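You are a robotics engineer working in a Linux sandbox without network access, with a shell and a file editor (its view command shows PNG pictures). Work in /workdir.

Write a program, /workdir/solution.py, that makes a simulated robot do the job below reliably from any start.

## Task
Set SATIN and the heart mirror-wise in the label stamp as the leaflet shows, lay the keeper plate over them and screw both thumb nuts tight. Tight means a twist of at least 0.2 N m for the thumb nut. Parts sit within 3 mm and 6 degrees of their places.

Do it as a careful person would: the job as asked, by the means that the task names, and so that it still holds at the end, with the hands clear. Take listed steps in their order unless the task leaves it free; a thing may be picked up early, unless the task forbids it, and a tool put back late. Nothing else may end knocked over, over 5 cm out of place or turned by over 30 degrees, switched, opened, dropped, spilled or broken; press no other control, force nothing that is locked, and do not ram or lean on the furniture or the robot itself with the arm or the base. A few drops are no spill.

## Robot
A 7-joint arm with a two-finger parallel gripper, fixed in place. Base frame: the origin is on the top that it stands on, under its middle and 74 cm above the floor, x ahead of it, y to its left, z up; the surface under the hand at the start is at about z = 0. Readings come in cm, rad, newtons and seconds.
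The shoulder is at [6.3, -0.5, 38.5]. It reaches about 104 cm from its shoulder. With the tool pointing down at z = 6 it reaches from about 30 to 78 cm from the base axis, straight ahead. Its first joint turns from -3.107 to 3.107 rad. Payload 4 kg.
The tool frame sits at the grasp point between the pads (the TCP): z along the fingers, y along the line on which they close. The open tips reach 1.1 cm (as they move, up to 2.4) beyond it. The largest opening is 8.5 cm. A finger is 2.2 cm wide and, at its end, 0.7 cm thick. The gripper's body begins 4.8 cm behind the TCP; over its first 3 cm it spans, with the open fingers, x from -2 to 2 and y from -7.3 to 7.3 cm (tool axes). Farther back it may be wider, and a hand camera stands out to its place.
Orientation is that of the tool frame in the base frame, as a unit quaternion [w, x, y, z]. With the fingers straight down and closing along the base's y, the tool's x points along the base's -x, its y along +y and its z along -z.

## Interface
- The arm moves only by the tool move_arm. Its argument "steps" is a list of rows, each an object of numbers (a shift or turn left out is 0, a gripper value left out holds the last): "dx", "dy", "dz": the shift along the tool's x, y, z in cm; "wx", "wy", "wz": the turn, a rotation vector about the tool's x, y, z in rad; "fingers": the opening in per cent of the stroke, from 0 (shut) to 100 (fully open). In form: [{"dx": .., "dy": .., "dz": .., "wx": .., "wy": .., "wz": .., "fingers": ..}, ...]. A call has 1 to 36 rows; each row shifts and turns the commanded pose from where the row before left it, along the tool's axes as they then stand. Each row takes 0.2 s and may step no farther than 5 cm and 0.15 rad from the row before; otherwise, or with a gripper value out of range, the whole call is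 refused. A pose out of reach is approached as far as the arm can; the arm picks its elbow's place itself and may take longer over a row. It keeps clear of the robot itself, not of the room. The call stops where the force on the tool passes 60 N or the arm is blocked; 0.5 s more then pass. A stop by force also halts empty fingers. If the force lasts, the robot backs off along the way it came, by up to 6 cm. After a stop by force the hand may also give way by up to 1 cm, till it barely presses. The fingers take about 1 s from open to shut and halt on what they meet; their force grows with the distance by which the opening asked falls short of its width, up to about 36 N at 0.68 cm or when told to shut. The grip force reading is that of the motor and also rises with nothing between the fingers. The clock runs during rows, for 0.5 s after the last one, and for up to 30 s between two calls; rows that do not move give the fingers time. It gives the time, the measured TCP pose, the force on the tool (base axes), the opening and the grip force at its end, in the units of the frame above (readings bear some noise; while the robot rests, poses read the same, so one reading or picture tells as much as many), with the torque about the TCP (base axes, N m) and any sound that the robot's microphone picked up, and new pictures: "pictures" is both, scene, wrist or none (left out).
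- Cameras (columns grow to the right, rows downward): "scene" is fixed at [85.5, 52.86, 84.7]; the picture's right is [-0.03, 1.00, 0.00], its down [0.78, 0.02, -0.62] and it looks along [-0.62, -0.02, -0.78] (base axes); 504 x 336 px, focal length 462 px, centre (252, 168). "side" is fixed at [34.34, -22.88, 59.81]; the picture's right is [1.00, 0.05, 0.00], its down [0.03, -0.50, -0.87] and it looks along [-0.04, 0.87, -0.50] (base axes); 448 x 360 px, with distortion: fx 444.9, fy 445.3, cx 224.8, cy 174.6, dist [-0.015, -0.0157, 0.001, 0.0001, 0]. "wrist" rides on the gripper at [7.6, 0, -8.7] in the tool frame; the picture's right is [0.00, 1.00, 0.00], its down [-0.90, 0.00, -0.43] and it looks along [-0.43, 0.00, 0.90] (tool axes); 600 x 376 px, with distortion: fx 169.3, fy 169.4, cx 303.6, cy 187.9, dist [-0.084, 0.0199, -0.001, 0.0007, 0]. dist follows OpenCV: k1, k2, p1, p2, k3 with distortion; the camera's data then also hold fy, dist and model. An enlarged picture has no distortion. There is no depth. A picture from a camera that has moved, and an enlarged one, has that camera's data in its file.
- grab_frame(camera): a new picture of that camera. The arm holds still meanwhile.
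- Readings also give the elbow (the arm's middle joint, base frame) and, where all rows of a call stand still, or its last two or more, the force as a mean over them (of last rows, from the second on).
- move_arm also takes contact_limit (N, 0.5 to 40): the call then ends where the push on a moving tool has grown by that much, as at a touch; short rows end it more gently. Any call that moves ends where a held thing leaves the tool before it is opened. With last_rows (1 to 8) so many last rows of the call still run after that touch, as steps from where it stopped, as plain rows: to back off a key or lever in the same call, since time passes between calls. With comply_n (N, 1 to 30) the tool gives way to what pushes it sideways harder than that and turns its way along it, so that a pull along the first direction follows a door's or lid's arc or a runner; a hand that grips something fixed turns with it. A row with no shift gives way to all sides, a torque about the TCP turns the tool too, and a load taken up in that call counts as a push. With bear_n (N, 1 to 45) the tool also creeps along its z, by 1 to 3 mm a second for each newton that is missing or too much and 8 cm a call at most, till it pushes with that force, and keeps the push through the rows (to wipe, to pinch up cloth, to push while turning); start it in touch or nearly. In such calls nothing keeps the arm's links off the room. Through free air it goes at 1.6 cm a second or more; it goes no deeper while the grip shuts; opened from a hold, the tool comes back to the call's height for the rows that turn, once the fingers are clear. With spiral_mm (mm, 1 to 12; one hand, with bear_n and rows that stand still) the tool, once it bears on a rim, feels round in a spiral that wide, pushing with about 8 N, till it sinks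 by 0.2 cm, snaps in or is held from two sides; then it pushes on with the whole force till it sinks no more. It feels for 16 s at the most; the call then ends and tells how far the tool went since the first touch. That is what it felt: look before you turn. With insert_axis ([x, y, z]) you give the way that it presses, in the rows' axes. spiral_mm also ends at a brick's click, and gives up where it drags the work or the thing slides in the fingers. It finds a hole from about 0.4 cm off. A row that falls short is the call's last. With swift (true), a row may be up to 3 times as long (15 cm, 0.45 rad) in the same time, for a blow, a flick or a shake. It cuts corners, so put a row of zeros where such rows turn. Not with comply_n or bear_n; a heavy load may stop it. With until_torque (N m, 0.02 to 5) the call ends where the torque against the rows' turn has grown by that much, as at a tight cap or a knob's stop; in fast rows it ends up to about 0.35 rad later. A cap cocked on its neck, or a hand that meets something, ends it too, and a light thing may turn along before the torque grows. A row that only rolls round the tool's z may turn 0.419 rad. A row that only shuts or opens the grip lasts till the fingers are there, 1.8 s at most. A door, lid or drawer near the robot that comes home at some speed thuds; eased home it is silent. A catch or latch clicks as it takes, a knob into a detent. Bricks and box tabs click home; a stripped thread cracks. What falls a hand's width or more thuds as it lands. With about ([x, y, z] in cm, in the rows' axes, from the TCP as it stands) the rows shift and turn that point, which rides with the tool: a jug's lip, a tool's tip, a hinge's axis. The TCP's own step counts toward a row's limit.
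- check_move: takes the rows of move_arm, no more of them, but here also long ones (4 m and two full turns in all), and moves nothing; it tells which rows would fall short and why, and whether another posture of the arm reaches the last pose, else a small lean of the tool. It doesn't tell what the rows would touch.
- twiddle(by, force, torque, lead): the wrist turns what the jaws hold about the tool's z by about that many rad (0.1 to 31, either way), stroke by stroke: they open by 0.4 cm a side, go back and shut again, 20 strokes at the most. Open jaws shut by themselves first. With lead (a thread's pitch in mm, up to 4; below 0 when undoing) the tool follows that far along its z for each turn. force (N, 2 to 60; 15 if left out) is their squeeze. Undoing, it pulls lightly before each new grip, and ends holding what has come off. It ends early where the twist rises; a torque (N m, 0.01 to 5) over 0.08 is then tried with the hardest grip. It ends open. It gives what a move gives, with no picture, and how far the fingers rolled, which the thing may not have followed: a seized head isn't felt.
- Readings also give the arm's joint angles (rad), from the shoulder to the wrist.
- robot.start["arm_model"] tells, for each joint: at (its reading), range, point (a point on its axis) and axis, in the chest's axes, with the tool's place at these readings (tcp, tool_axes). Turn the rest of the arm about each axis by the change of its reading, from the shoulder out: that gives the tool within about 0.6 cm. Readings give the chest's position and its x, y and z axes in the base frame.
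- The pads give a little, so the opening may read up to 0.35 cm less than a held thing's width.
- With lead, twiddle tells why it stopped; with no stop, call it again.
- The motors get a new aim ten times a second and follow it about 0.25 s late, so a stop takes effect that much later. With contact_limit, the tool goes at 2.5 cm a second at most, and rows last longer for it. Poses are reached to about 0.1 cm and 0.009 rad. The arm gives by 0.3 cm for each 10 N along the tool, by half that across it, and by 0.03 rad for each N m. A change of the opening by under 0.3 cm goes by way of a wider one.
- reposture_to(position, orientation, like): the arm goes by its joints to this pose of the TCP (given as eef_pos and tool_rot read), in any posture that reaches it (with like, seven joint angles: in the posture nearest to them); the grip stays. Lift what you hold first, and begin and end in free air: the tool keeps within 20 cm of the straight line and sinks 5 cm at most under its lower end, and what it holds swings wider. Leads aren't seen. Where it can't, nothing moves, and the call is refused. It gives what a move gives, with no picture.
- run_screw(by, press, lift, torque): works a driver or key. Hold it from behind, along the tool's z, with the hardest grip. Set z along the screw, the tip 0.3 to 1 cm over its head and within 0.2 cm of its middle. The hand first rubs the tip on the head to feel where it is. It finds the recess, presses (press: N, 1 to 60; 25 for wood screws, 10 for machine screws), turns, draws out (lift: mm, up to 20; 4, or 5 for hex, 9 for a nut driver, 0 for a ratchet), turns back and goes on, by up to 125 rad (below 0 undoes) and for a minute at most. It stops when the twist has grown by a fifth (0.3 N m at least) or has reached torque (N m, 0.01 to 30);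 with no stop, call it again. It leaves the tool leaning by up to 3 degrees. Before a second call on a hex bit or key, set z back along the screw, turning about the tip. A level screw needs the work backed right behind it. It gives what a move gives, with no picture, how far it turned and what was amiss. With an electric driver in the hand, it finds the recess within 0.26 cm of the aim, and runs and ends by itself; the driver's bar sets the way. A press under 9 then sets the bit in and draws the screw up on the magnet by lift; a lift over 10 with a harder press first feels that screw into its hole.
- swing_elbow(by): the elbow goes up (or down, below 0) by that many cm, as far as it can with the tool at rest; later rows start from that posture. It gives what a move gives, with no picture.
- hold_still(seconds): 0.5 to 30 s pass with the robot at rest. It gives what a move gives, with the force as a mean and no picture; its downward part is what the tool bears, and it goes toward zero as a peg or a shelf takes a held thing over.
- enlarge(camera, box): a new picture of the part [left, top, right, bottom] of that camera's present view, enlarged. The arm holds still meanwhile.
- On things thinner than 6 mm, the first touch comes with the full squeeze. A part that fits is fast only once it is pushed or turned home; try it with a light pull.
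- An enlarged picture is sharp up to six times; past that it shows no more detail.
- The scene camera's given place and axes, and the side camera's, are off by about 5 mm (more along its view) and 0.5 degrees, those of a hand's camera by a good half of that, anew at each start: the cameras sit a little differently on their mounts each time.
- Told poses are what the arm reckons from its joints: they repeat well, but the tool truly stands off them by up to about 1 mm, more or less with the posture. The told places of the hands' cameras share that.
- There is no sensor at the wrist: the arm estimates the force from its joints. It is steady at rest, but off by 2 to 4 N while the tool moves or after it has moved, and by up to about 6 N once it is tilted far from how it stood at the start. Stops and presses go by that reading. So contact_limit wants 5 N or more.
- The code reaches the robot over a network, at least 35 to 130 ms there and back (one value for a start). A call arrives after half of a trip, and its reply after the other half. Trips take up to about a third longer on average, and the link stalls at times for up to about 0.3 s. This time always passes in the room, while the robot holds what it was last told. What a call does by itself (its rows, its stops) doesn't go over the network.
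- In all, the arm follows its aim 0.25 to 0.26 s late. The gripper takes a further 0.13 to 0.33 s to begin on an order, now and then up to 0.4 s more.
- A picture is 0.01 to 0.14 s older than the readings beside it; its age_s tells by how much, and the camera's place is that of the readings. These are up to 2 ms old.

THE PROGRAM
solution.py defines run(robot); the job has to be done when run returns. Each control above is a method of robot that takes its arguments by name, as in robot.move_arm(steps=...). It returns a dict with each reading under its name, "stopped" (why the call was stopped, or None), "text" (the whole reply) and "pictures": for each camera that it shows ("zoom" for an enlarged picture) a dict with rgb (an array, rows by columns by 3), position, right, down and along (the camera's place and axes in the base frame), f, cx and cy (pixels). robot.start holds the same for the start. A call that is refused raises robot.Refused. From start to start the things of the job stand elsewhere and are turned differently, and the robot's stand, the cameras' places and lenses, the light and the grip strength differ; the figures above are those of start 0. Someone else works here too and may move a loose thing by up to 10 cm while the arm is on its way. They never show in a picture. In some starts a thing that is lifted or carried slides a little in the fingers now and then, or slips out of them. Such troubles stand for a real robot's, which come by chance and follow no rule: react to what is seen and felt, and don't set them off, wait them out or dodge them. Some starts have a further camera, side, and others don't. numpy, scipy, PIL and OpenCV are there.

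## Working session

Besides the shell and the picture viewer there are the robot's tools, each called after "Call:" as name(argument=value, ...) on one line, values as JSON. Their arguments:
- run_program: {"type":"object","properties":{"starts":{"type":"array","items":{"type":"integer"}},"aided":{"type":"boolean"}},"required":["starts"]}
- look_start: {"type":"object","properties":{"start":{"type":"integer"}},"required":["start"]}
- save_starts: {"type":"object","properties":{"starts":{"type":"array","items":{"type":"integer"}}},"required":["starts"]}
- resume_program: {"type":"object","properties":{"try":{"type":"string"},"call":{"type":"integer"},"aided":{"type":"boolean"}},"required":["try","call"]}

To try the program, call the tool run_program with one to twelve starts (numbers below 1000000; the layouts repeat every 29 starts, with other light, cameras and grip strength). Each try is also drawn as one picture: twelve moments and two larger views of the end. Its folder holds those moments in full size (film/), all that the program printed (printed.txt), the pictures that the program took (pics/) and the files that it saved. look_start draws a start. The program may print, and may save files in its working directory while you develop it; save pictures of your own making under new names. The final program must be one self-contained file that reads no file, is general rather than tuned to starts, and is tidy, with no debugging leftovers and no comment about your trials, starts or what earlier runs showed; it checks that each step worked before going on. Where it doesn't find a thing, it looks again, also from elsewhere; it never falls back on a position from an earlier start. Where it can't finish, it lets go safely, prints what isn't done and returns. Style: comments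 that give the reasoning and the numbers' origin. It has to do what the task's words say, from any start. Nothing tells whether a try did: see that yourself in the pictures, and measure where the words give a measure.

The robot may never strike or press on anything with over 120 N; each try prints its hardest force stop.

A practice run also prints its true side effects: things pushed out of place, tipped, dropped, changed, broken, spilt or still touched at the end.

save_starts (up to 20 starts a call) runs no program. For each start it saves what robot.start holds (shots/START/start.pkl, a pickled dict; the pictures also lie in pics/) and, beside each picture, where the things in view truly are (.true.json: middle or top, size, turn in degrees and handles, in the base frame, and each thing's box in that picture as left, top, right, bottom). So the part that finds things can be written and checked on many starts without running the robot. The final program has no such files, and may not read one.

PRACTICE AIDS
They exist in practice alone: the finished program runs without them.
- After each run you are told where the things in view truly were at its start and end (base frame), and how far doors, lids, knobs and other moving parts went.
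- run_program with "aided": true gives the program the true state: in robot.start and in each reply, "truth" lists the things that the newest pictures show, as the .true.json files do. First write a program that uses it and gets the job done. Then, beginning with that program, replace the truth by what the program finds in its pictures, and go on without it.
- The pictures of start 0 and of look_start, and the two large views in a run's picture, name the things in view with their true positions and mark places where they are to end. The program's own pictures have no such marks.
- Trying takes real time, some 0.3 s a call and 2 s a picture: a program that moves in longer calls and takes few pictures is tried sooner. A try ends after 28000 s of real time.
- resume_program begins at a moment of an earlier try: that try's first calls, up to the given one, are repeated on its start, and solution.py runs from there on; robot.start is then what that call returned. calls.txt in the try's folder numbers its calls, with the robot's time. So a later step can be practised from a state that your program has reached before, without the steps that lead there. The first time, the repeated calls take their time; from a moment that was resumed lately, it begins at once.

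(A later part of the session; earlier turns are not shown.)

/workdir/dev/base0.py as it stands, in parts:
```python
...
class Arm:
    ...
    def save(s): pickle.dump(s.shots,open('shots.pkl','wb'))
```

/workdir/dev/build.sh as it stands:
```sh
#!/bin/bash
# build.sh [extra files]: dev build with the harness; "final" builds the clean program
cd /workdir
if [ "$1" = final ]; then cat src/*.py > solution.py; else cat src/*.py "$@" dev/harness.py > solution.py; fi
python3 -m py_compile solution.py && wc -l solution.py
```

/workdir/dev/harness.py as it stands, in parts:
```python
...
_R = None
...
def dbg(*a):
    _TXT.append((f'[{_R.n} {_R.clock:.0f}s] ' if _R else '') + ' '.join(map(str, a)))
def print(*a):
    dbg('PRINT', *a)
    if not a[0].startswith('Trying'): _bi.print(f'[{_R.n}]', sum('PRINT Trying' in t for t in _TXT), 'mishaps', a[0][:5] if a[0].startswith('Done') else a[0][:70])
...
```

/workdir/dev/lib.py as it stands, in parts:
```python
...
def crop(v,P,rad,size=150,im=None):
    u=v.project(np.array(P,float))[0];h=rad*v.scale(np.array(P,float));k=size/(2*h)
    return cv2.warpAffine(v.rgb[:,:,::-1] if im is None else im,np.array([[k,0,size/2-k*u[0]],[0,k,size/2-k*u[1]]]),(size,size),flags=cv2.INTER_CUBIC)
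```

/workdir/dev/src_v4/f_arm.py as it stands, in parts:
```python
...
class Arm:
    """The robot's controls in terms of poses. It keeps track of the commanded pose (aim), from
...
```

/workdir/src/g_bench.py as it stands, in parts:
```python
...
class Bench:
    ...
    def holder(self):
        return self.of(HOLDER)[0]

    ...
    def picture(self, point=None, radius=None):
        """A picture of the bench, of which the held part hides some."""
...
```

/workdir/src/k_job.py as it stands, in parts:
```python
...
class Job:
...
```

Call:
run_program(starts=[1045,1048,1049,1050,1051,1052,1053,1054,1055,1056,1057,1058], aided=false)

```text
start 1045: the program ran to its end; ended at 1279 s after 556 calls; force stops 0; side effects: none; picture: runs/049_start1045/film.png
truly, at the start (base frame, cm): type holder middle [34.8, 7.4, 3.8], turned 136.0 degrees; letter s block middle [61.3, 33.7, 2.7], turned -162.0 degrees; letter a block middle [45.5, -1.5, 2.7], turned 133.0 degrees; letter t block middle [60.5, 10.1, 2.7], turned -94.0 degrees; letter i block middle [71.7, 32.3, 2.7], turned -26.0 degrees; letter n block middle [39.6, 16.1, 2.7], turned 41.0 degrees; heart block middle [64.3, 19.2, 2.7], turned 82.0 degrees; keeper plate middle [38.5, -13.1, 2.7], turned -135.0 degrees; thumb nut middle [46.8, -13.9, 2.0], turned 31.0 degrees; thumb nut middle [45.0, 9.8, 2.0], turned -46.0 degrees; stamp kit board middle [57.6, -3.9, 1.2], turned -135.0 degrees; red scrunchie middle [79.5, 35.7, 1.4], its own corners [[79.0, 38.4, 1.4], [76.7, 35.7, 1.3], [79.9, 32.7, 1.3], [82.3, 35.2, 1.4]], 71% lying open; ribbon reel middle [85.8, 29.3, 1.5], turned -135.0 degrees; stamp leaflet middle [70.6, -16.9, 14.5], turned -135.0 degrees; order tray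 middle [85.6, 35.4, 0.6], turned -135.0 degrees
truly, at the end (base frame, cm): type holder middle [50.8, 14.3, 3.9], turned 113.0 degrees; letter s block middle [49.2, 18.1, 4.3], turned 113.0 degrees; letter a block middle [49.9, 16.6, 4.3], turned 113.0 degrees; letter t block middle [50.5, 15.1, 4.3], turned 113.0 degrees; letter i block middle [51.1, 13.7, 4.3], turned -67.0 degrees; letter n block middle [51.7, 12.2, 4.3], turned -67.0 degrees; heart block middle [52.4, 10.6, 4.3], turned 113.0 degrees; keeper plate middle [50.9, 14.3, 5.0], turned 112.0 degrees; thumb nut middle [53.4, 8.2, 6.1], turned 62.0 degrees; thumb nut middle [48.2, 20.5, 6.1], turned -50.0 degrees; stamp kit board middle [57.6, -3.9, 1.2], turned -135.0 degrees; red scrunchie middle [79.5, 35.7, 1.4], its own corners [[79.0, 38.4, 1.4], [76.7, 35.7, 1.3], [79.9, 32.7, 1.3], [82.3, 35.2, 1.4]], 71% lying open; stamp leaflet middle [70.6, -16.9, 14.5], turned -135.0 degrees; order tray middle [85.6, 35.4, 0.6], turned -135.0 degrees
Trying again: the I block slipped out of the fingers.
Trying again: the I block slipped out of the fingers.
Done: SATIN and the heart are set, the keeper plate is on and both thumb nuts are tight.

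start 1048: the program ran to its end; ended at 2072 s after 904 calls; force stops 0; side effects: none; picture: runs/049_start1048/film.png
truly, at the start (base frame, cm): type holder middle [35.9, 15.9, 3.9], turned -162.0 degrees; letter s block middle [22.4, 17.7, 2.7], turned -116.0 degrees; letter a block middle [39.1, 52.6, 2.7], turned -132.0 degrees; letter t block middle [32.4, 48.1, 2.7], turned 84.0 degrees; letter i block middle [47.8, 48.4, 2.7], turned -35.0 degrees; letter n block middle [43.5, 37.1, 2.7], turned 119.0 degrees; heart block middle [48.2, 42.8, 2.7], turned 77.0 degrees; keeper plate middle [36.5, -2.0, 2.7], turned -90.0 degrees; thumb nut middle [42.8, -8.2, 2.0], turned -173.0 degrees; thumb nut middle [17.0, -6.6, 2.0], turned 82.0 degrees; stamp leaflet middle [61.9, 18.0, 14.5], turned -90.0 degrees; stamp kit board middle [43.5, 18.0, 1.2], turned -90.0 degrees
truly, at the end (base frame, cm): type holder middle [37.8, 16.9, 3.9], turned -164.0 degrees; letter s block middle [33.9, 15.8, 4.3], turned -164.0 degrees; letter a block middle [35.5, 16.2, 4.3], turned -164.0 degrees; letter t block middle [37.0, 16.7, 4.3], turned -164.0 degrees; letter i block middle [38.6, 17.1, 4.3], turned -164.0 degrees; letter n block middle [40.1, 17.5, 4.3], turned 16.0 degrees; heart block middle [41.6, 18.0, 4.3], turned -164.0 degrees; keeper plate middle [37.8, 17.0, 5.0], turned 16.0 degrees; thumb nut middle [44.3, 18.7, 6.1], turned 65.0 degrees; thumb nut middle [31.4, 15.1, 6.1], turned 89.0 degrees; stamp kit board middle [43.5, 18.0, 1.2], turned -90.0 degrees; stamp leaflet middle [61.9, 18.0, 14.5], turned -90.0 degrees
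Trying again: the fingers missed the I block.
Done: SATIN and the heart are set, the keeper plate is on and both thumb nuts are tight.

start 1049: the program ran to its end; ended at 1308 s after 560 calls; force stops 0; side effects: none; picture: runs/049_start1049/film.png
truly, at the start (base frame, cm): type holder middle [40.1, 9.5, 3.9], turned 155.0 degrees; letter s block middle [51.0, 15.8, 2.7], turned 77.0 degrees; letter a block middle [32.9, -8.8, 2.7], turned 72.0 degrees; letter t block middle [78.7, 28.0, 1.0], turned -157.0 degrees; letter i block middle [54.8, 24.4, 2.7], turned 2.0 degrees; letter n block middle [73.9, 22.7, 2.7], turned 23.0 degrees; heart block middle [66.7, 4.3, 2.7], turned -103.0 degrees; keeper plate middle [38.0, -14.4, 2.7], turned -135.0 degrees; thumb nut middle [58.6, -5.3, 2.0], turned -68.0 degrees; thumb nut middle [25.3, -5.0, 2.0], turned 95.0 degrees; stamp leaflet middle [70.1, -18.4, 14.5], turned -135.0 degrees; stamp kit board middle [57.2, -5.3, 1.2], turned -135.0 degrees
truly, at the end (base frame, cm): type holder middle [42.0, 6.5, 3.9], turned 155.0 degrees; letter s block middle [38.3, 8.2, 4.3], turned -25.0 degrees; letter a block middle [39.8, 7.5, 4.3], turned 155.0 degrees; letter t block middle [41.2, 6.8, 4.3], turned 155.0 degrees; letter i block middle [42.7, 6.1, 4.3], turned -25.0 degrees; letter n block middle [44.1, 5.4, 4.3], turned 155.0 degrees; heart block middle [45.6, 4.8, 4.3], turned 155.0 degrees; keeper plate middle [42.0, 6.4, 5.0], turned 155.0 degrees; thumb nut middle [48.1, 3.6, 6.1], turned -62.0 degrees; thumb nut middle [35.9, 9.3, 6.1], turned 37.0 degrees; stamp kit board middle [57.2, -5.3, 1.2], turned -135.0 degrees; stamp leaflet middle [70.1, -18.4, 14.5], turned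 -135.0 degrees; teal scrunchie middle [9.0, -17.2, 1.4], its own corners [[9.9, -14.5, 1.5], [6.1, -16.7, 1.3], [9.0, -20.0, 1.3], [11.7, -16.3, 1.4]], 71% lying open
Done: SATIN and the heart are set, the keeper plate is on and both thumb nuts are tight.

start 1050: the program ran to its end; ended at 1726 s after 731 calls; force stops 0; side effects: none; picture: runs/049_start1050/film.png
truly, at the start (base frame, cm): type holder middle [48.1, 3.6, 3.9], turned -135.0 degrees; letter s block middle [74.0, 11.9, 2.7], turned 178.0 degrees; letter a block middle [61.5, 16.7, 2.7], turned 43.0 degrees; letter t block middle [81.1, 20.8, 2.7], turned 111.0 degrees; letter i block middle [63.5, 31.0, 2.7], turned -146.0 degrees; letter n block middle [40.7, 11.9, 2.7], turned -172.0 degrees; heart block middle [52.5, 25.1, 2.7], turned 2.0 degrees; keeper plate middle [37.4, -14.1, 2.7], turned -135.0 degrees; thumb nut middle [59.5, -2.2, 2.0], turned -8.0 degrees; thumb nut middle [20.5, -12.2, 2.0], turned 86.0 degrees
truly, at the end (base frame, cm): type holder middle [48.2, 3.5, 3.9], turned -137.0 degrees; letter s block middle [45.2, 0.8, 4.3], turned -137.0 degrees; letter a block middle [46.3, 1.9, 4.3], turned -137.0 degrees; letter t block middle [47.5, 3.0, 4.3], turned -137.0 degrees; letter i block middle [48.7, 4.0, 4.3], turned -137.0 degrees; letter n block middle [49.9, 5.1, 4.3], turned -137.0 degrees; heart block middle [51.1, 6.2, 4.3], turned -138.0 degrees; keeper plate middle [48.2, 3.6, 5.0], turned -138.0 degrees; thumb nut middle [43.3, -1.0, 6.1], turned -49.0 degrees; thumb nut middle [53.1, 8.1, 6.1], turned 37.0 degrees; stamp kit board middle [56.6, -5.0, 1.2], turned -135.0 degrees; stamp leaflet middle [69.5, -18.0, 14.5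], turned -135.0 degrees
Done: SATIN and the heart are set, the keeper plate is on and both thumb nuts are tight.

start 1051: the program ran to its end; ended at 1601 s after 705 calls; force stops 0; side effects: none; picture: runs/049_start1051/film.png
truly, at the start (base frame, cm): type holder middle [45.3, 38.0, 3.9], turned 79.0 degrees; letter s block middle [24.8, 19.7, 2.7], turned 69.0 degrees; letter a block middle [46.7, 18.0, 2.7], turned 9.0 degrees; letter t block middle [35.9, 42.9, 2.7], turned -124.0 degrees; letter i block middle [56.7, 29.0, 2.7], turned 178.0 degrees; letter n block middle [19.2, 39.4, 2.7], turned 146.0 degrees; heart block middle [33.9, 33.1, 2.7], turned 32.0 degrees; keeper plate middle [72.1, 36.4, 2.7], turned 0.0 degrees; thumb nut middle [71.4, 28.3, 2.0], turned 141.0 degrees; thumb nut middle [52.7, 16.1, 2.0], turned -138.0 degrees
truly, at the end (base frame, cm): type holder middle [45.3, 38.0, 3.9], turned 78.0 degrees; letter s block middle [46.2, 42.0, 4.3], turned 78.0 degrees; letter a block middle [45.8, 40.4, 4.3], turned 78.0 degrees; letter t block middle [45.5, 38.8, 4.3], turned 78.0 degrees; letter i block middle [45.2, 37.3, 4.3], turned -102.0 degrees; letter n block middle [44.8, 35.7, 4.3], turned 78.0 degrees; heart block middle [44.5, 34.1, 4.3], turned 78.0 degrees; keeper plate middle [45.4, 38.0, 5.0], turned 78.0 degrees; thumb nut middle [43.9, 31.4, 6.1], turned 45.0 degrees; thumb nut middle [46.7, 44.5, 6.1], turned -142.0 degrees; stamp kit board middle [52.1, 43.2, 1.2], turned 0.0 degrees; stamp leaflet middle [51.9, 61.6, 14.5], turned 0.0 degrees; ribbon reel middle [8.6, 40.0, 1.5], turned 0.0 degrees; red scrunchie middle [8.6, 31.0, 1.4], its own corners [[7.0, 28.7, 1.4], [10.6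, 29.0, 1.3], [10.3, 33.4, 1.3], [7.0, 33.3, 1.4]], 71% lying open; order tray middle [4.5, 35.5, 0.6], turned 0.0 degrees
Trying again: the fingers missed the S block.
Done: SATIN and the heart are set, the keeper plate is on and both thumb nuts are tight.

start 1052: the program ran to its end; ended at 1174 s after 503 calls; force stops 0; side effects: none; picture: runs/049_start1052/film.png
truly, at the start (base frame, cm): type holder middle [48.5, 19.3, 3.9], turned -80.0 degrees; letter s block middle [20.2, 21.3, 2.7], turned 64.0 degrees; letter a block middle [40.6, 29.2, 2.7], turned -26.0 degrees; letter t block middle [57.4, 39.2, 2.7], turned -118.0 degrees; letter i block middle [30.7, 33.6, 2.7], turned 133.0 degrees; letter n block middle [32.7, 44.0, 2.7], turned -157.0 degrees; heart block middle [24.8, 28.9, 2.7], turned -129.0 degrees; keeper plate middle [72.8, 34.3, 2.7], turned -2.0 degrees; thumb nut middle [75.0, 15.9, 2.0], turned -40.0 degrees; thumb nut middle [82.4, 16.2, 2.0], turned 158.0 degrees; stamp kit board middle [53.0, 42.0, 1.2], turned -2.0 degrees; stamp leaflet middle [53.6, 60.3, 14.5], turned -2.0 degrees; red scrunchie middle [8.6, 31.0, 1.4], its own corners [[7.0, 28.7, 1.4], [10.6, 29.0, 1.3], [10.3, 33.4, 1.3], [7.0, 33.3, 1.4]], 71% lying open; ribbon reel middle [8.6, 40.0, 1.5], turned 0.0 degrees
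truly, at the end (base frame, cm): type holder middle [49.5, 23.3, 3.9], turned -80.0 degrees; letter s block middle [50.2, 19.3, 4.3], turned 100.0 degrees; letter a block middle [49.9, 20.9, 4.3], turned -80.0 degrees; letter t block middle [49.7, 22.5, 4.3], turned -80.0 degrees; letter i block middle [49.4, 24.1, 4.3], turned 100.0 degrees; letter n block middle [49.1, 25.6, 4.3], turned -80.0 degrees; heart block middle [48.9, 27.2, 4.3], turned -81.0 degrees; keeper plate middle [49.4, 23.4, 5.0], turned 99.0 degrees; thumb nut middle [48.4, 29.9, 6.1], turned -32.0 degrees; thumb nut middle [50.6, 16.7, 6.1], turned 160.0 degrees; stamp kit board middle [53.0, 42.0, 1.2], turned -2.0 degrees; stamp leaflet middle [53.6, 60.3, 14.5], turned -2.0 degrees; red scrunchie middle [8.6, 31.0, 1.4], its own corners [[7.0, 28.7, 1.4], [10.6, 29.0, 1.3], [10.3, 33.4, 1.3], [7.0, 33.3, 1.4]], 71% lying open; ribbon reel middle [8.6, 40.0, 1.5], turned 0.0 degrees; order tray middle [4.5, 35.5, 0.6], turned 0.0 degrees
Done: SATIN and the heart are set, the keeper plate is on and both thumb nuts are tight.

start 1053: the program ran to its end; ended at 2170 s after 994 calls; force stops 0; side effects: none; picture: runs/049_start1053/film.png
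truly, at the start (base frame, cm): type holder middle [45.3, 13.7, 3.9], turned 147.0 degrees; letter s block middle [68.6, 12.0, 2.7], turned 157.0 degrees; letter a block middle [72.0, 38.7, 2.7], turned -78.0 degrees; letter t block middle [56.3, 20.7, 2.7], turned -160.0 degrees; letter i block middle [66.2, 34.0, 2.7], turned 94.0 degrees; letter n block middle [61.2, 18.8, 2.7], turned 169.0 degrees; heart block middle [75.1, 17.8, 2.7], turned -168.0 degrees; keeper plate middle [45.6, -6.0, 2.7], turned -135.0 degrees; thumb nut middle [74.0, 10.9, 2.0], turned 165.0 degrees; thumb nut middle [57.2, -8.5, 2.0], turned 143.0 degrees; stamp kit board middle [64.7, 3.2, 1.2], turned -135.0 degrees; stamp leaflet middle [77.7, -9.8, 14.5], turned -135.0 degrees
truly, at the end (base frame, cm): type holder middle [47.3, 11.6, 3.9], turned 145.0 degrees; letter s block middle [44.0, 13.9, 4.3], turned 145.0 degrees; letter a block middle [45.2, 13.0, 4.3], turned 145.0 degrees; letter t block middle [46.6, 12.1, 4.3], turned 145.0 degrees; letter i block middle [47.9, 11.2, 4.3], turned -35.0 degrees; letter n block middle [49.2, 10.3, 4.3], turned 145.0 degrees; heart block middle [50.5, 9.3, 4.3], turned 145.0 degrees; keeper plate middle [47.3, 11.7, 5.0], turned 145.0 degrees; thumb nut middle [52.8, 7.7, 6.1], turned 23.0 degrees; thumb nut middle [41.8, 15.4, 6.1], turned 51.0 degrees; stamp kit board middle [64.7, 3.2, 1.2], turned -135.0 degrees; stamp leaflet middle [77.7, -9.8, 14.5], turned -135.0 degrees; teal scrunchie middle [16.1, -10.1, 1.4], its own corners [[17.0, -7.4, 1.5], [13.2, -9.6, 1.3], [16.1, -12.9, 1.3], [18.8, -9.2, 1.4]], 71% lying open; small dish middle [13.1, -13.1, 0.5], turned -135.0 degrees
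Trying again: the thumb nut slipped out of the fingers.
Done: SATIN and the heart are set, the keeper plate is on and both thumb nuts are tight.

start 1054: the program ran to its end; ended at 1701 s after 738 calls; force stops 0; side effects: none; picture: runs/049_start1054/film.png
truly, at the start (base frame, cm): type holder middle [49.5, 15.4, 3.9], turned 83.0 degrees; letter s block middle [39.1, 26.1, 2.7], turned -113.0 degrees; letter a block middle [24.1, 27.1, 1.4], turned -171.0 degrees; letter t block middle [58.4, 30.2, 2.7], turned -26.0 degrees; letter i block middle [58.0, 35.6, 2.7], turned -19.0 degrees; letter n block middle [38.6, 35.5, 2.7], turned 131.0 degrees; heart block middle [39.8, 12.3, 2.7], turned 15.0 degrees; keeper plate middle [82.1, 25.0, 2.7], turned -1.0 degrees; thumb nut middle [81.6, 11.4, 2.0], turned 33.0 degrees; thumb nut middle [58.0, 13.6, 2.0], turned -116.0 degrees; red scrunchie middle [18.6, 21.0, 1.4], its own corners [[16.9, 18.7, 1.4], [20.5, 19.0, 1.3], [20.3, 23.4, 1.3], [16.9, 23.3, 1.4]], 72% lying open; ribbon reel middle [18.6, 30.0, 1.5], turned 0.0 degrees; order tray middle [14.5, 25.5, 0.6], turned 0.0 degrees; pink hair claw middle [10.4, 21.0, 1.9], turned 0.0 degrees; stamp kit board middle [62.2, 32.4, 1.2], turned -1.0 degrees; hair pin tin middle [10.4, 30.0, 1.4], turned 0.0 degrees
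truly, at the end (base frame, cm): type holder middle [49.4, 15.4, 3.9], turned 82.0 degrees; letter s block middle [50.0, 19.4, 4.3], turned -98.0 degrees; letter a block middle [49.8, 17.8, 4.3], turned 82.0 degrees; letter t block middle [49.5, 16.2, 4.3], turned 82.0 degrees; letter i block middle [49.3, 14.7, 4.3], turned 82.0 degrees; letter n block middle [49.1, 13.1, 4.3], turned 82.0 degrees; heart block middle [48.8, 11.4, 4.3], turned 82.0 degrees; keeper plate middle [49.3, 15.3, 5.0], turned 82.0 degrees; thumb nut middle [48.5, 8.8, 6.1], turned -1.0 degrees; thumb nut middle [50.4, 22.0, 6.1], turned -140.0 degrees; stamp kit board middle [62.2, 32.4, 1.2], turned -1.0 degrees; red scrunchie middle [18.6, 21.0, 1.4], its own corners [[16.9, 18.7, 1.4], [20.5, 19.0, 1.3], [20.3, 23.4, 1.3], [16.9, 23.3, 1.4]], 72% lying open; ribbon reel middle [18.6, 30.0, 1.5], turned 0.0 degrees; stamp leaflet middle [62.6, 50.8, 14.5], turned -1.0 degrees; order tray middle [14.5, 25.5, 0.6], turned 0.0 degrees; pink hair claw middle [10.4, 21.0, 1.9], turned 0.0 degrees
Done: SATIN and the heart are set, the keeper plate is on and both thumb nuts are tight.

start 1055: the program ran to its end; ended at 1292 s after 570 calls; force stops 0; side effects: none; picture: runs/049_start1055/film.png
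truly, at the start (base frame, cm): type holder middle [11.6, 64.5, 3.9], turned -146.0 degrees; letter s block middle [29.1, 52.9, 2.7], turned -127.0 degrees; letter a block middle [43.4, 61.6, 2.7], turned 107.0 degrees; letter t block middle [-2.5, 56.8, 2.7], turned 92.0 degrees; letter i block middle [16.8, 52.7, 2.7], turned -98.0 degrees; letter n block middle [-10.0, 43.0, 2.7], turned 98.0 degrees; heart block middle [4.8, 43.1, 2.7], turned -85.0 degrees; keeper plate middle [32.2, 76.7, 2.7], turned 45.0 degrees; thumb nut middle [34.2, 55.9, 2.0], turned 171.0 degrees; thumb nut middle [27.9, 83.7, 2.0], turned -75.0 degrees; stamp kit board middle [13.1, 67.5, 1.2], turned 45.0 degrees
truly, at the end (base frame, cm): type holder middle [11.6, 64.5, 3.9], turned -146.0 degrees; letter s block middle [8.2, 62.2, 4.3], turned -146.0 degrees; letter a block middle [9.6, 63.1, 4.3], turned -146.0 degrees; letter t block middle [10.9, 64.0, 4.3], turned -146.0 degrees; letter i block middle [12.2, 64.9, 4.3], turned -146.0 degrees; letter n block middle [13.6, 65.8, 4.3], turned 34.0 degrees; heart block middle [15.0, 66.7, 4.3], turned -146.0 degrees; keeper plate middle [11.7, 64.5, 5.0], turned 33.0 degrees; thumb nut middle [6.1, 60.7, 6.1], turned 167.0 degrees; thumb nut middle [17.2, 68.2, 6.1], turned -150.0 degrees; stamp kit board middle [13.1, 67.5, 1.2], turned 45.0 degrees; stamp leaflet middle [0.1, 80.5, 14.5], turned 45.0 degrees; ribbon reel middle [-15.1, 34.4, 1.5], turned 45.0 degrees; red scrunchie middle [-8.8, 28.0, 1.4], its own corners [[-8.3, 25.2, 1.4], [-6.0, 28.0, 1.3], [-9.2, 30.9, 1.3], [-11.5, 28.5, 1.4]], 71% lying open
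Trying again: the fingers missed the N block.
Trying again: the thumb nut slipped out of the fingers.
Done: SATIN and the heart are set, the keeper plate is on and both thumb nuts are tight.

start 1056: the program ran to its end; ended at 1376 s after 579 calls; force stops 0; side effects: none; picture: runs/049_start1056/film.png
truly, at the start (base frame, cm): type holder middle [56.0, -2.2, 3.9], turned -39.0 degrees; letter s block middle [71.4, 7.7, 2.7], turned -22.0 degrees; letter a block middle [67.5, 17.6, 2.7], turned -97.0 degrees; letter t block middle [59.2, 16.9, 2.7], turned -62.0 degrees; letter i block middle [52.9, 28.2, 2.7], turned 97.0 degrees; letter n block middle [32.8, 2.4, 2.7], turned -96.0 degrees; heart block middle [64.5, 26.2, 2.7], turned -168.0 degrees; keeper plate middle [31.8, -19.4, 2.7], turned -135.0 degrees; thumb nut middle [49.8, -14.4, 2.0], turned 3.0 degrees; thumb nut middle [25.5, 1.5, 2.0], turned 20.0 degrees; red scrunchie middle [72.4, 28.6, 1.4], its own corners [[72.0, 31.4, 1.4], [69.6, 28.6, 1.3], [72.9, 25.7, 1.3], [75.2, 28.1, 1.4]], 71% lying open; stamp kit board middle [50.9, -10.2, 1.2], turned -135.0 degrees; ribbon reel middle [78.8, 22.2, 1.5], turned -135.0 degrees; order tray middle [78.5, 28.3, 0.6], turned -135.0 degrees; pink hair claw middle [78.2, 34.4, 1.9], turned -135.0 degrees; hair pin tin middle [84.6, 28.0, 1.4], turned -135.0 degrees
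truly, at the end (base frame, cm): type holder middle [54.1, -0.3, 3.9], turned -40.0 degrees; letter s block middle [57.2, -2.9, 4.3], turned -40.0 degrees; letter a block middle [56.0, -1.8, 4.3], turned -40.0 degrees; letter t block middle [54.8, -0.8, 4.3], turned -40.0 degrees; letter i block middle [53.5, 0.2, 4.3], turned -40.0 degrees; letter n block middle [52.3, 1.2, 4.3], turned 140.0 degrees; heart block middle [51.1, 2.3, 4.3], turned -41.0 degrees; keeper plate middle [54.2, -0.3, 5.0], turned 139.0 degrees; thumb nut middle [49.0, 4.0, 6.1], turned -28.0 degrees; thumb nut middle [59.3, -4.6, 6.1], turned -49.0 degrees; stamp kit board middle [50.9, -10.2, 1.2], turned -135.0 degrees; stamp leaflet middle [63.9, -23.2, 14.5], turned -135.0 degrees; ribbon reel middle [78.8, 22.2, 1.5], turned -135.0 degrees; red scrunchie middle [72.4, 28.6, 1.4], its own corners [[72.0, 31.4, 1.4], [69.6, 28.6, 1.3], [72.9, 25.7, 1.3], [75.2, 28.1, 1.4]], 71% lying open; order tray middle [78.5, 28.3, 0.6], turned -135.0 degrees; hair pin tin middle [84.6, 28.0, 1.4], turned -135.0 degrees
Done: SATIN and the heart are set, the keeper plate is on and both thumb nuts are tight.

start 1057: the program ran to its end; ended at 1350 s after 585 calls; force stops 0; side effects: none; picture: runs/049_start1057/film.png
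truly, at the start (base frame, cm): type holder middle [40.5, 26.9, 3.9], turned 107.0 degrees; letter s block middle [16.9, 22.7, 2.7], turned -117.0 degrees; letter a block middle [59.1, 29.5, 2.7], turned 68.0 degrees; letter t block middle [25.5, 22.2, 2.7], turned -152.0 degrees; letter i block middle [24.5, 44.0, 2.7], turned 58.0 degrees; letter n block middle [47.9, 43.7, 2.7], turned -124.0 degrees; heart block middle [4.0, 33.6, 1.7], turned 85.0 degrees; keeper plate middle [62.4, 37.3, 2.7], turned 0.0 degrees; thumb nut middle [57.4, 17.5, 2.0], turned -134.0 degrees; thumb nut middle [64.9, 43.5, 2.0], turned 60.0 degrees; teal scrunchie middle [85.8, 18.5, 1.4], its own corners [[83.3, 17.3, 1.5], [87.5, 16.1, 1.3], [87.8, 20.5, 1.3], [83.2, 19.8, 1.4]], 71% lying open
truly, at the end (base frame, cm): type holder middle [40.5, 26.9, 3.9], turned 106.0 degrees; letter s block middle [39.4, 30.8, 4.3], turned -74.0 degrees; letter a block middle [39.8, 29.2, 4.3], turned 106.0 degrees; letter t block middle [40.3, 27.7, 4.3], turned 106.0 degrees; letter i block middle [40.7, 26.2, 4.3], turned 106.0 degrees; letter n block middle [41.2, 24.6, 4.3], turned -74.0 degrees; heart block middle [41.6, 23.1, 4.3], turned 106.0 degrees; keeper plate middle [40.6, 26.8, 5.0], turned 106.0 degrees; thumb nut middle [38.6, 33.3, 6.1], turned -161.0 degrees; thumb nut middle [42.4, 20.4, 6.1], turned -12.0 degrees; stamp kit board middle [42.4, 44.3, 1.2], turned 0.0 degrees; stamp leaflet middle [42.5, 62.7, 14.5], turned 0.0 degrees; red scrunchie middle [-1.4, 31.0, 1.4], its own corners [[-3.1, 28.7, 1.4], [0.6, 29.0, 1.3], [0.3, 33.4, 1.3], [-3.1, 33.3, 1.4]], 72% lying open; ribbon reel middle [-1.4, 40.0, 1.5], turned 0.0 degrees; order tray middle [-5.5, 35.5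, 0.6], turned 0.0 degrees
Done: SATIN and the heart are set, the keeper plate is on and both thumb nuts are tight.

start 1058: the program ran to its end; ended at 1440 s after 643 calls; force stops 0; side effects: none; picture: runs/049_start1058/film.png
truly, at the start (base frame, cm): type holder middle [45.0, 21.4, 3.9], turned 31.0 degrees; letter s block middle [63.1, 14.1, 2.7], turned 81.0 degrees; letter a block middle [68.2, 15.0, 2.7], turned -91.0 degrees; letter t block middle [65.8, 23.3, 2.7], turned -59.0 degrees; letter i block middle [77.6, 17.0, 2.7], turned 28.0 degrees; letter n block middle [58.9, 32.8, 2.7], turned -154.0 degrees; heart block middle [70.0, 30.6, 2.7], turned 101.0 degrees; keeper plate middle [44.7, -5.9, 2.7], turned -134.0 degrees; thumb nut middle [66.2, 4.4, 2.0], turned -155.0 degrees; thumb nut middle [56.2, -8.0, 2.0], turned -89.0 degrees
truly, at the end (base frame, cm): type holder middle [47.0, 19.3, 3.9], turned 31.0 degrees; letter s block middle [50.4, 21.4, 4.3], turned 31.0 degrees; letter a block middle [49.1, 20.6, 4.3], turned 31.0 degrees; letter t block middle [47.7, 19.8, 4.3], turned 31.0 degrees; letter i block middle [46.3, 19.0, 4.3], turned 31.0 degrees; letter n block middle [44.9, 18.1, 4.3], turned -149.0 degrees; heart block middle [43.5, 17.3, 4.3], turned 31.0 degrees; keeper plate middle [47.0, 19.5, 5.0], turned -149.0 degrees; thumb nut middle [52.7, 22.8, 6.1], turned 164.0 degrees; thumb nut middle [41.2, 15.9, 6.1], turned -25.0 degrees; stamp kit board middle [63.6, 3.7, 1.2], turned -134.0 degrees; stamp leaflet middle [76.9, -8.9, 14.5], turned -134.0 degrees; teal scrunchie middle [16.1, -10.1, 1.4], its own corners [[17.0, -7.4, 1.5], [13.2, -9.6, 1.3], [16.1, -12.9, 1.3], [18.8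, -9.2, 1.4]], 71% lying open
Trying again: the I block slipped out of the fingers.
Trying again: the block slipped out of the fingers.
Trying again: the thumb nut slipped out of the fingers.
Trying again: the fingers met something on the way to the thumb nut.
Trying again: the fingers met something on the way to the thumb nut.
Trying again: the fingers missed the thumb nut.
Trying again: the fingers missed the thumb nut.
Done: SATIN and the heart are set, the keeper plate is on and both thumb nuts are tight.
```

```bash
cd /workdir; python3 - <<'E'
import numpy as np
D={
1045:"50.8 14.3 113|49.2 18.1 113|49.9 16.6 113|50.5 15.1 113|51.1 13.7 -67|51.7 12.2 -67|52.4 10.6 113|50.9 14.3 112|53.4 8.2 0|48.2 20.5 0",
1048:"37.8 16.9 -164|33.9 15.8 -164|35.5 16.2 -164|37.0 16.7 -164|38.6 17.1 -164|40.1 17.5 16|41.6 18.0 -164|37.8 17.0 16|44.3 18.7 0|31.4 15.1 0",
1049:"42.0 6.5 155|38.3 8.2 -25|39.8 7.5 155|41.2 6.8 155|42.7 6.1 -25|44.1 5.4 155|45.6 4.8 155|42.0 6.4 155|48.1 3.6 0|35.9 9.3 0",
1050:"48.2 3.5 -137|45.2 0.8 -137|46.3 1.9 -137|47.5 3.0 -137|48.7 4.0 -137|49.9 5.1 -137|51.1 6.2 -138|48.2 3.6 -138|43.3 -1.0 0|53.1 8.1 0",
1051:"45.3 38.0 78|46.2 42.0 78|45.8 40.4 78|45.5 38.8 78|45.2 37.3 -102|44.8 35.7 78|44.5 34.1 78|45.4 38.0 78|43.9 31.4 0|46.7 44.5 0",
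1052:"49.5 23.3 -80|50.2 19.3 100|49.9 20.9 -80|49.7 22.5 -80|49.4 24.1 100|49.1 25.6 -80|48.9 27.2 -81|49.4 23.4 99|48.4 29.9 0|50.6 16.7 0",
1053:"47.3 11.6 145|44.0 13.9 145|45.2 13.0 145|46.6 12.1 145|47.9 11.2 -35|49.2 10.3 145|50.5 9.3 145|47.3 11.7 145|52.8 7.7 0|41.8 15.4 0",
1054:"49.4 15.4 82|50.0 19.4 -98|49.8 17.8 82|49.5 16.2 82|49.3 14.7 82|49.1 13.1 82|48.8 11.4 82|49.3 15.3 82|48.5 8.8 0|50.4 22.0 0",
1055:"11.6 64.5 -146|8.2 62.2 -146|9.6 63.1 -146|10.9 64.0 -146|12.2 64.9 -146|13.6 65.8 34|15.0 66.7 -146|11.7 64.5 33|6.1 60.7 0|17.2 68.2 0",
1056:"54.1 -0.3 -40|57.2 -2.9 -40|56.0 -1.8 -40|54.8 -0.8 -40|53.5 0.2 -40|52.3 1.2 140|51.1 2.3 -41|54.2 -0.3 139|49.0 4.0 0|59.3 -4.6 0",
1057:"40.5 26.9 106|39.4 30.8 -74|39.8 29.2 106|40.3 27.7 106|40.7 26.2 106|41.2 24.6 -74|41.6 23.1 106|40.6 26.8 106|38.6 33.3 0|42.4 20.4 0",
1058:"47.0 19.3 31|50.4 21.4 31|49.1 20.6 31|47.7 19.8 31|46.3 19.0 31|44.9 18.1 -149|43.5 17.3 31|47.0 19.5 -149|52.7 22.8 0|41.2 15.9 0"}
for s,t in D.items():
    a=np.array([[float(v) for v in r.split()] for r in t.split('|')]);h=a[0];y=np.radians(h[2]);R=np.array([[np.cos(y),np.sin(y)],[-np.sin(y),np.cos(y)]])
    L=(a[1:,:2]-h[:2])@R.T;want=np.c_[[4,2.4,.8,-.8,-2.4,-4,0,6.735*np.sign(L[7,0]),6.735*np.sign(L[8,0])],np.zeros(9)]
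    per=np.array([180,360,360,180,180,360,180]);dy=np.abs((a[1:8,2]-h[2]+per/2)%per-per/2)
    print(s,'worst offset mm',round(10*np.linalg.norm(L-want,axis=1).max(),1),'worst turn deg',dy.max())
from PIL import Image
sheet=Image.new('RGB',(640*3,400*4))
for k,s in enumerate(D):
    im=Image.open(f'runs/049_start{s}/film.png').convert('RGB');sheet.paste(im.crop((640,600,1280,1000)),(k%3*640,k//3*400))
sheet.save('dev/sheet.png')
E
```

```text
1045 worst offset mm 1.4 worst turn deg 1.0
1048 worst offset mm 1.0 worst turn deg 0.0
1049 worst offset mm 1.1 worst turn deg 0.0
1050 worst offset mm 1.5 worst turn deg 1.0
1051 worst offset mm 1.1 worst turn deg 0.0
1052 worst offset mm 1.4 worst turn deg 1.0
1053 worst offset mm 1.4 worst turn deg 0.0
1054 worst offset mm 1.4 worst turn deg 0.0
1055 worst offset mm 1.1 worst turn deg 1.0
1056 worst offset mm 1.0 worst turn deg 1.0
1057 worst offset mm 1.4 worst turn deg 0.0
1058 worst offset mm 2.0 worst turn deg 0.0
```

View /workdir/runs/049_start1058/film.png

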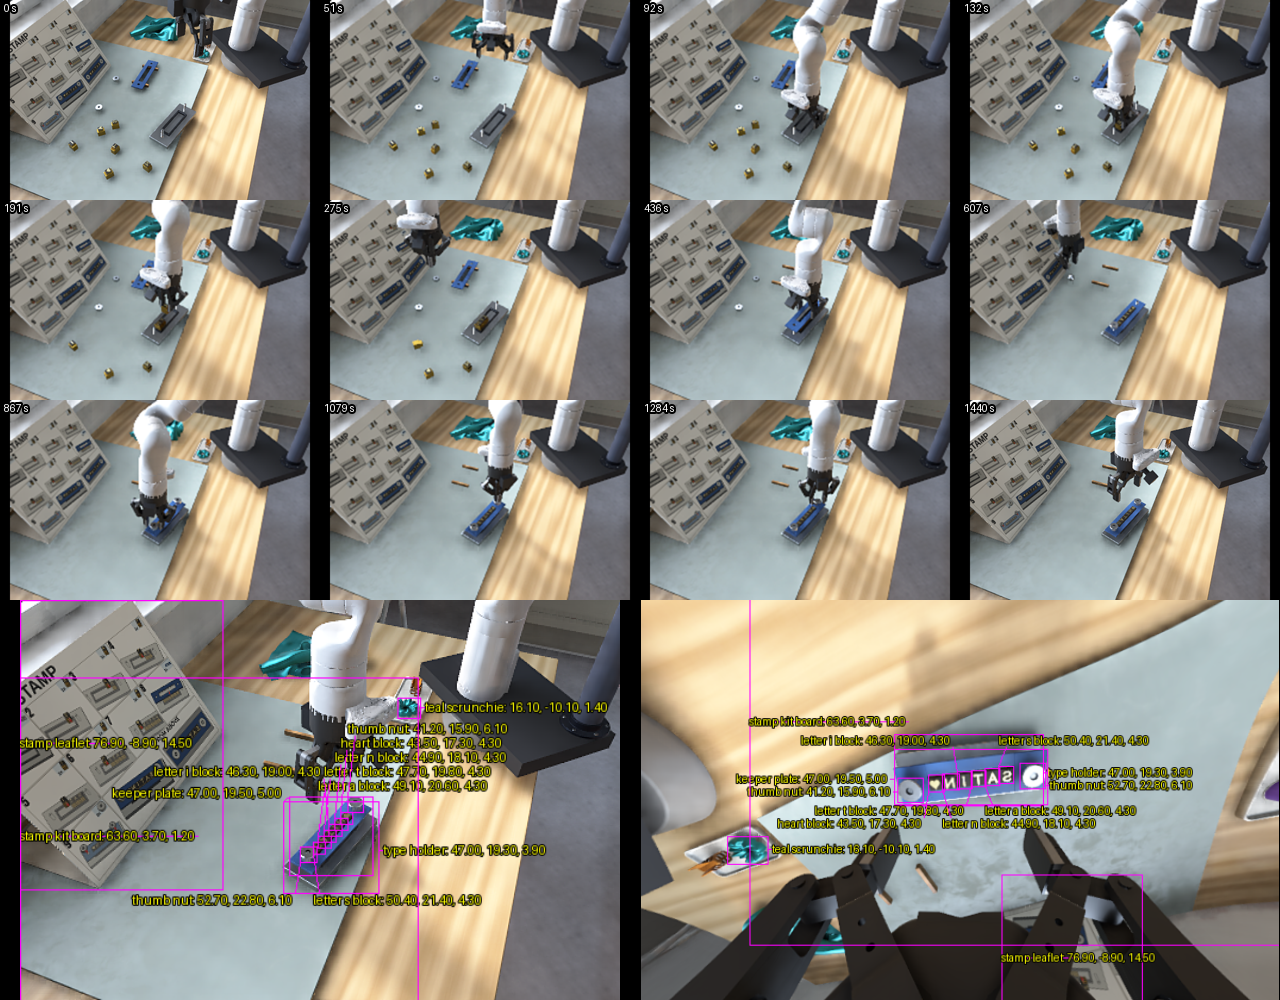

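```bash
cd /workdir; for s in 1045 1048 1049 1050 1051 1052 1053 1054 1055 1056 1057 1058; do python3 - $s <<'E'
import sys
s=sys.argv[1];L=[l.split() for l in open(f'runs/049_start{s}/calls.txt')]
tw=[i for i,l in enumerate(L) if 'twiddle' in l[-1]];pics=[i for i,l in enumerate(L) if 'enlarge' in l[-1] and i>tw[-1]]
print(s,'calls',len(L),'first twiddle',tw[0],'twiddles',len(tw),'calls per draw-up',[b-a for a,b in zip(pics,pics[1:]) if b-a>10])
E
done; cmp solution.py dev/final_v5.py && echo "solution.py is the tested build"; cmp solution.py runs/049_start1058/solution.py && echo same-as-run; grep -nE "open\(|pickle|truth|dbg|start [0-9]" solution.py | head
```

```text
1045 calls 556 first twiddle 324 twiddles 10 calls per draw-up [73, 46]
1048 calls 904 first twiddle 323 twiddles 12 calls per draw-up [143, 146, 111, 51]
1049 calls 560 first twiddle 324 twiddles 11 calls per draw-up [74, 48]
1050 calls 731 first twiddle 281 twiddles 12 calls per draw-up [147, 111, 72]
1051 calls 705 first twiddle 303 twiddles 12 calls per draw-up [146, 61, 55]
1052 calls 503 first twiddle 284 twiddles 10 calls per draw-up [53, 49]
1053 calls 994 first twiddle 334 twiddles 12 calls per draw-up [122, 151, 146, 53, 55]
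1054 calls 738 first twiddle 283 twiddles 12 calls per draw-up [50, 147, 59, 51]
1055 calls 570 first twiddle 332 twiddles 11 calls per draw-up [58, 59]
1056 calls 579 first twiddle 285 twiddles 12 calls per draw-up [71, 100]
1057 calls 585 first twiddle 311 twiddles 10 calls per draw-up [117, 46]
1058 calls 643 first twiddle 435 twiddles 8 calls per draw-up [67, 51]
solution.py is the tested build
same-as-run
```

View /workdir/dev/sheet.png

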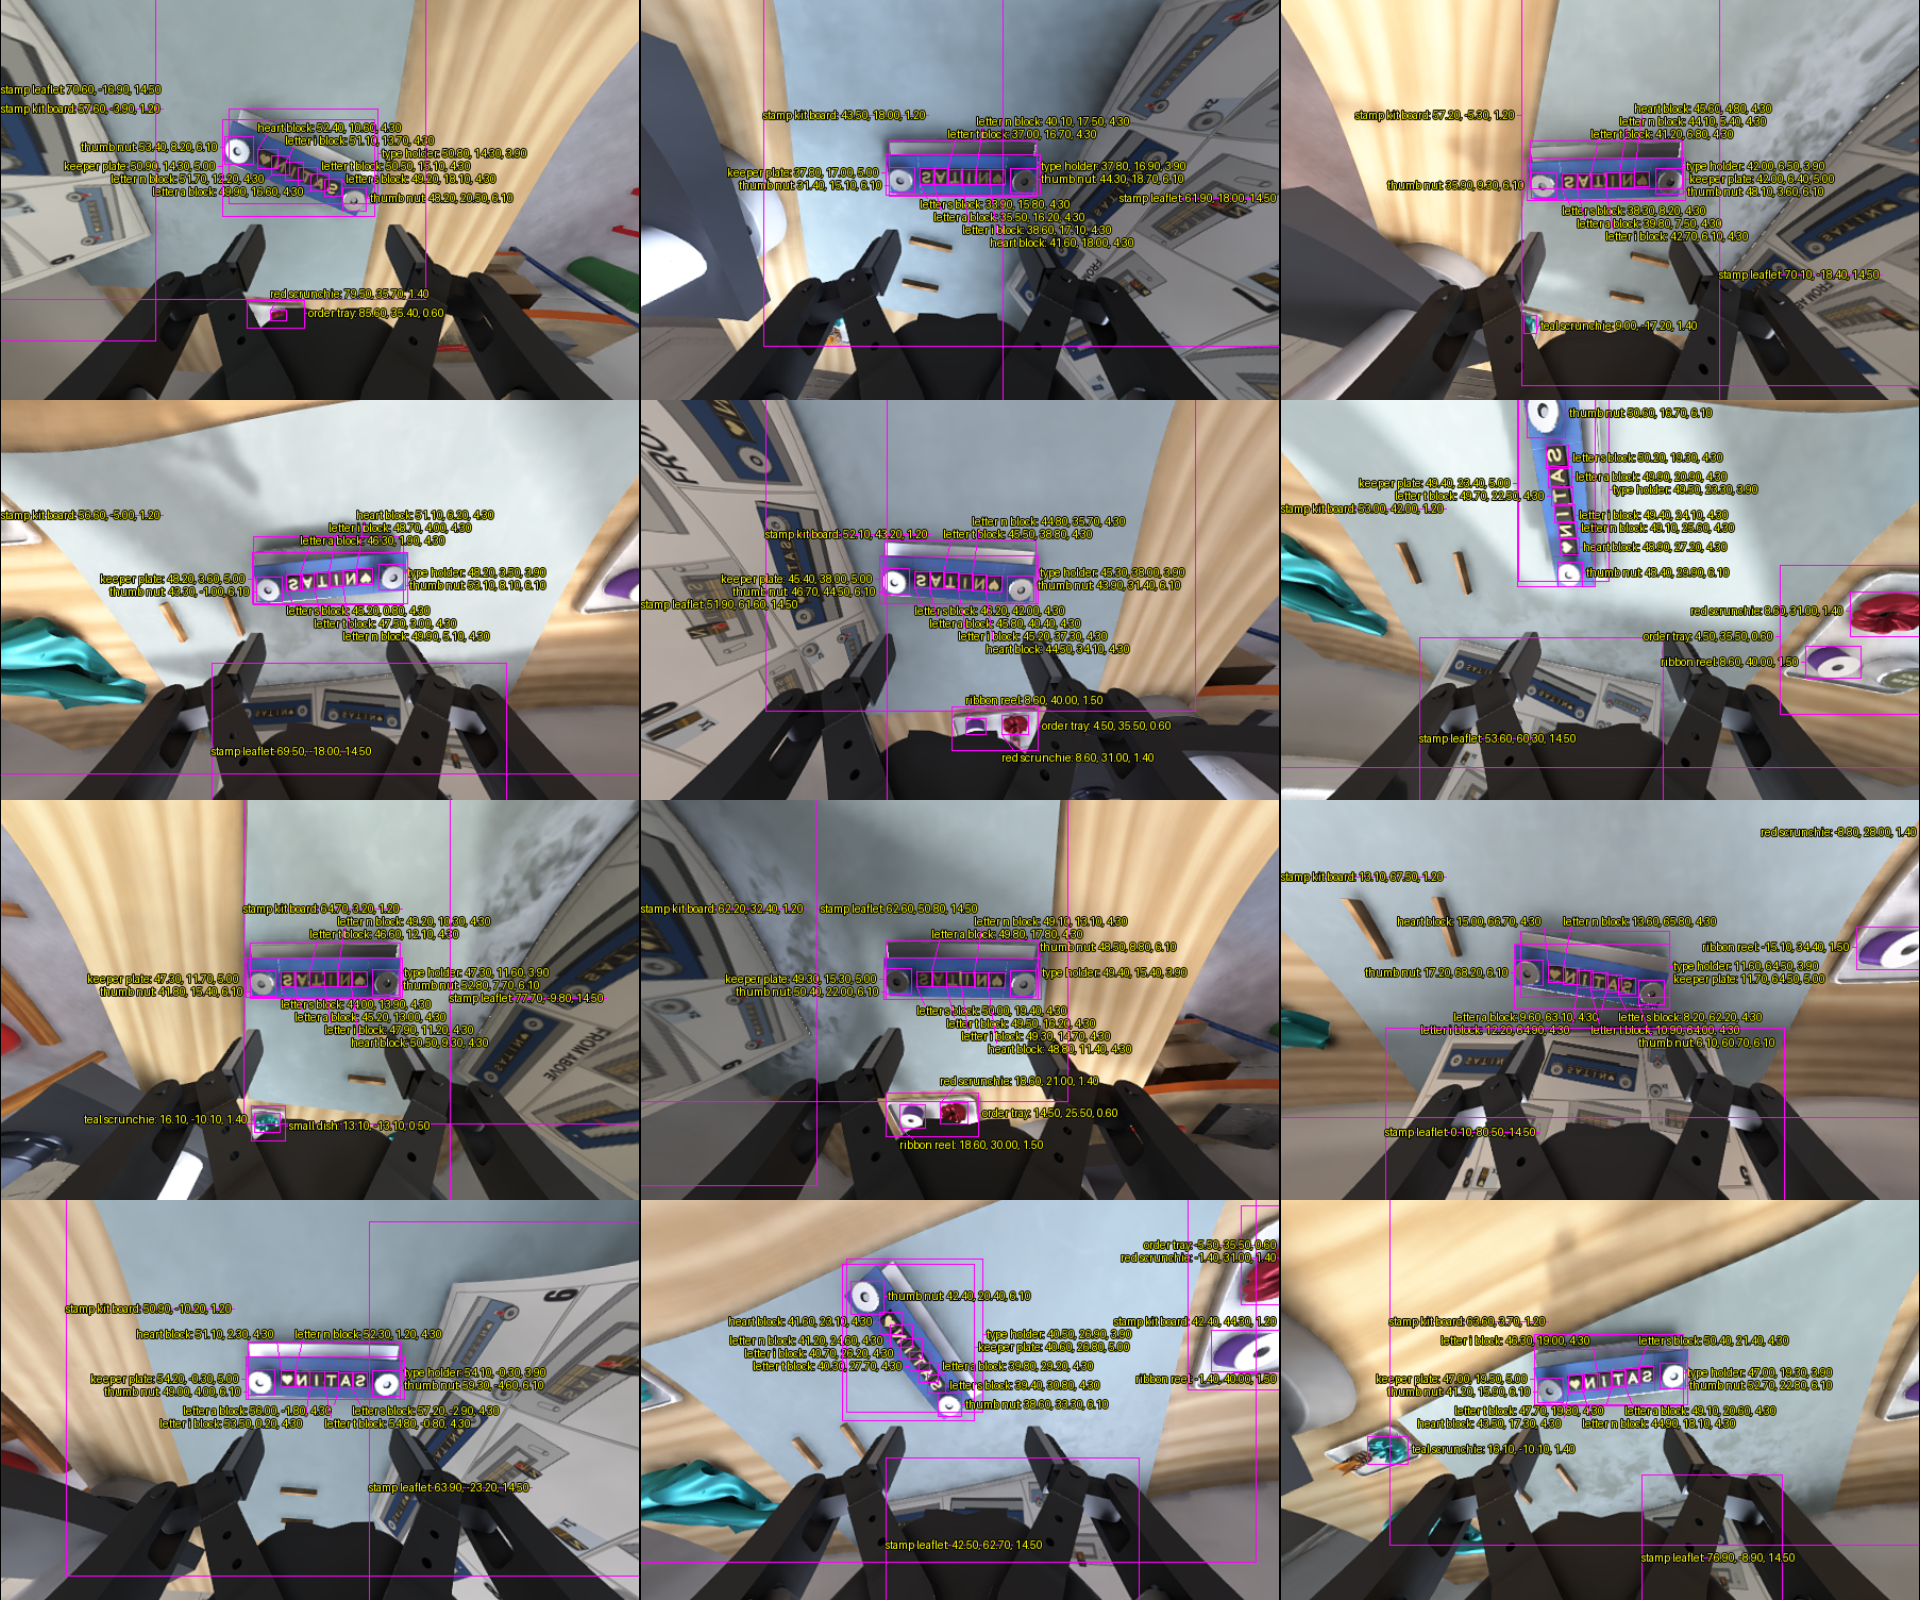

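```bash
cd /workdir; cat > dev/x_strokes.py <<'E'
_w0 = Arm.wring
def _wring(self, by, rows):
    w0 = self.width; t0 = self.reply['torque'][2]
    _w0(self, by, rows)
    dbg('WRING', rows, 'width', w0, self.width, 'tz', t0, self.reply['torque'][2], 'grip', self.reply['grasp_force'])
Arm.wring = _wring
_d0 = Job.draw_up
def _nuts(self, tag):
    self.bench.picture(self.bench.holder.middle, 9)
    dbg(tag, [(t['name'][:6], t['centre'], t['yaw']) for t in _R.last_truth if 'nut' in t['name'] or 'holder' in t['name']])
_s0 = Job.straddle
def _straddle(self, nut):
    dbg('NUTS', np.round(nut.middle, 1), [(t['name'][:6], t['centre'], t['yaw']) for t in _R.last_truth if 'nut' in t['name'] or 'holder' in t['name']])
    _s0(self, nut)
Job.straddle = _straddle
def _draw(self, nut):
    dbg('DRAW'); _d0(self, nut); _nuts(self, f'AFTER tight={nut.tight}')
Job.draw_up = _draw
E
dev/build.sh dev/x_strokes.py
```

```text
2691 solution.py
```

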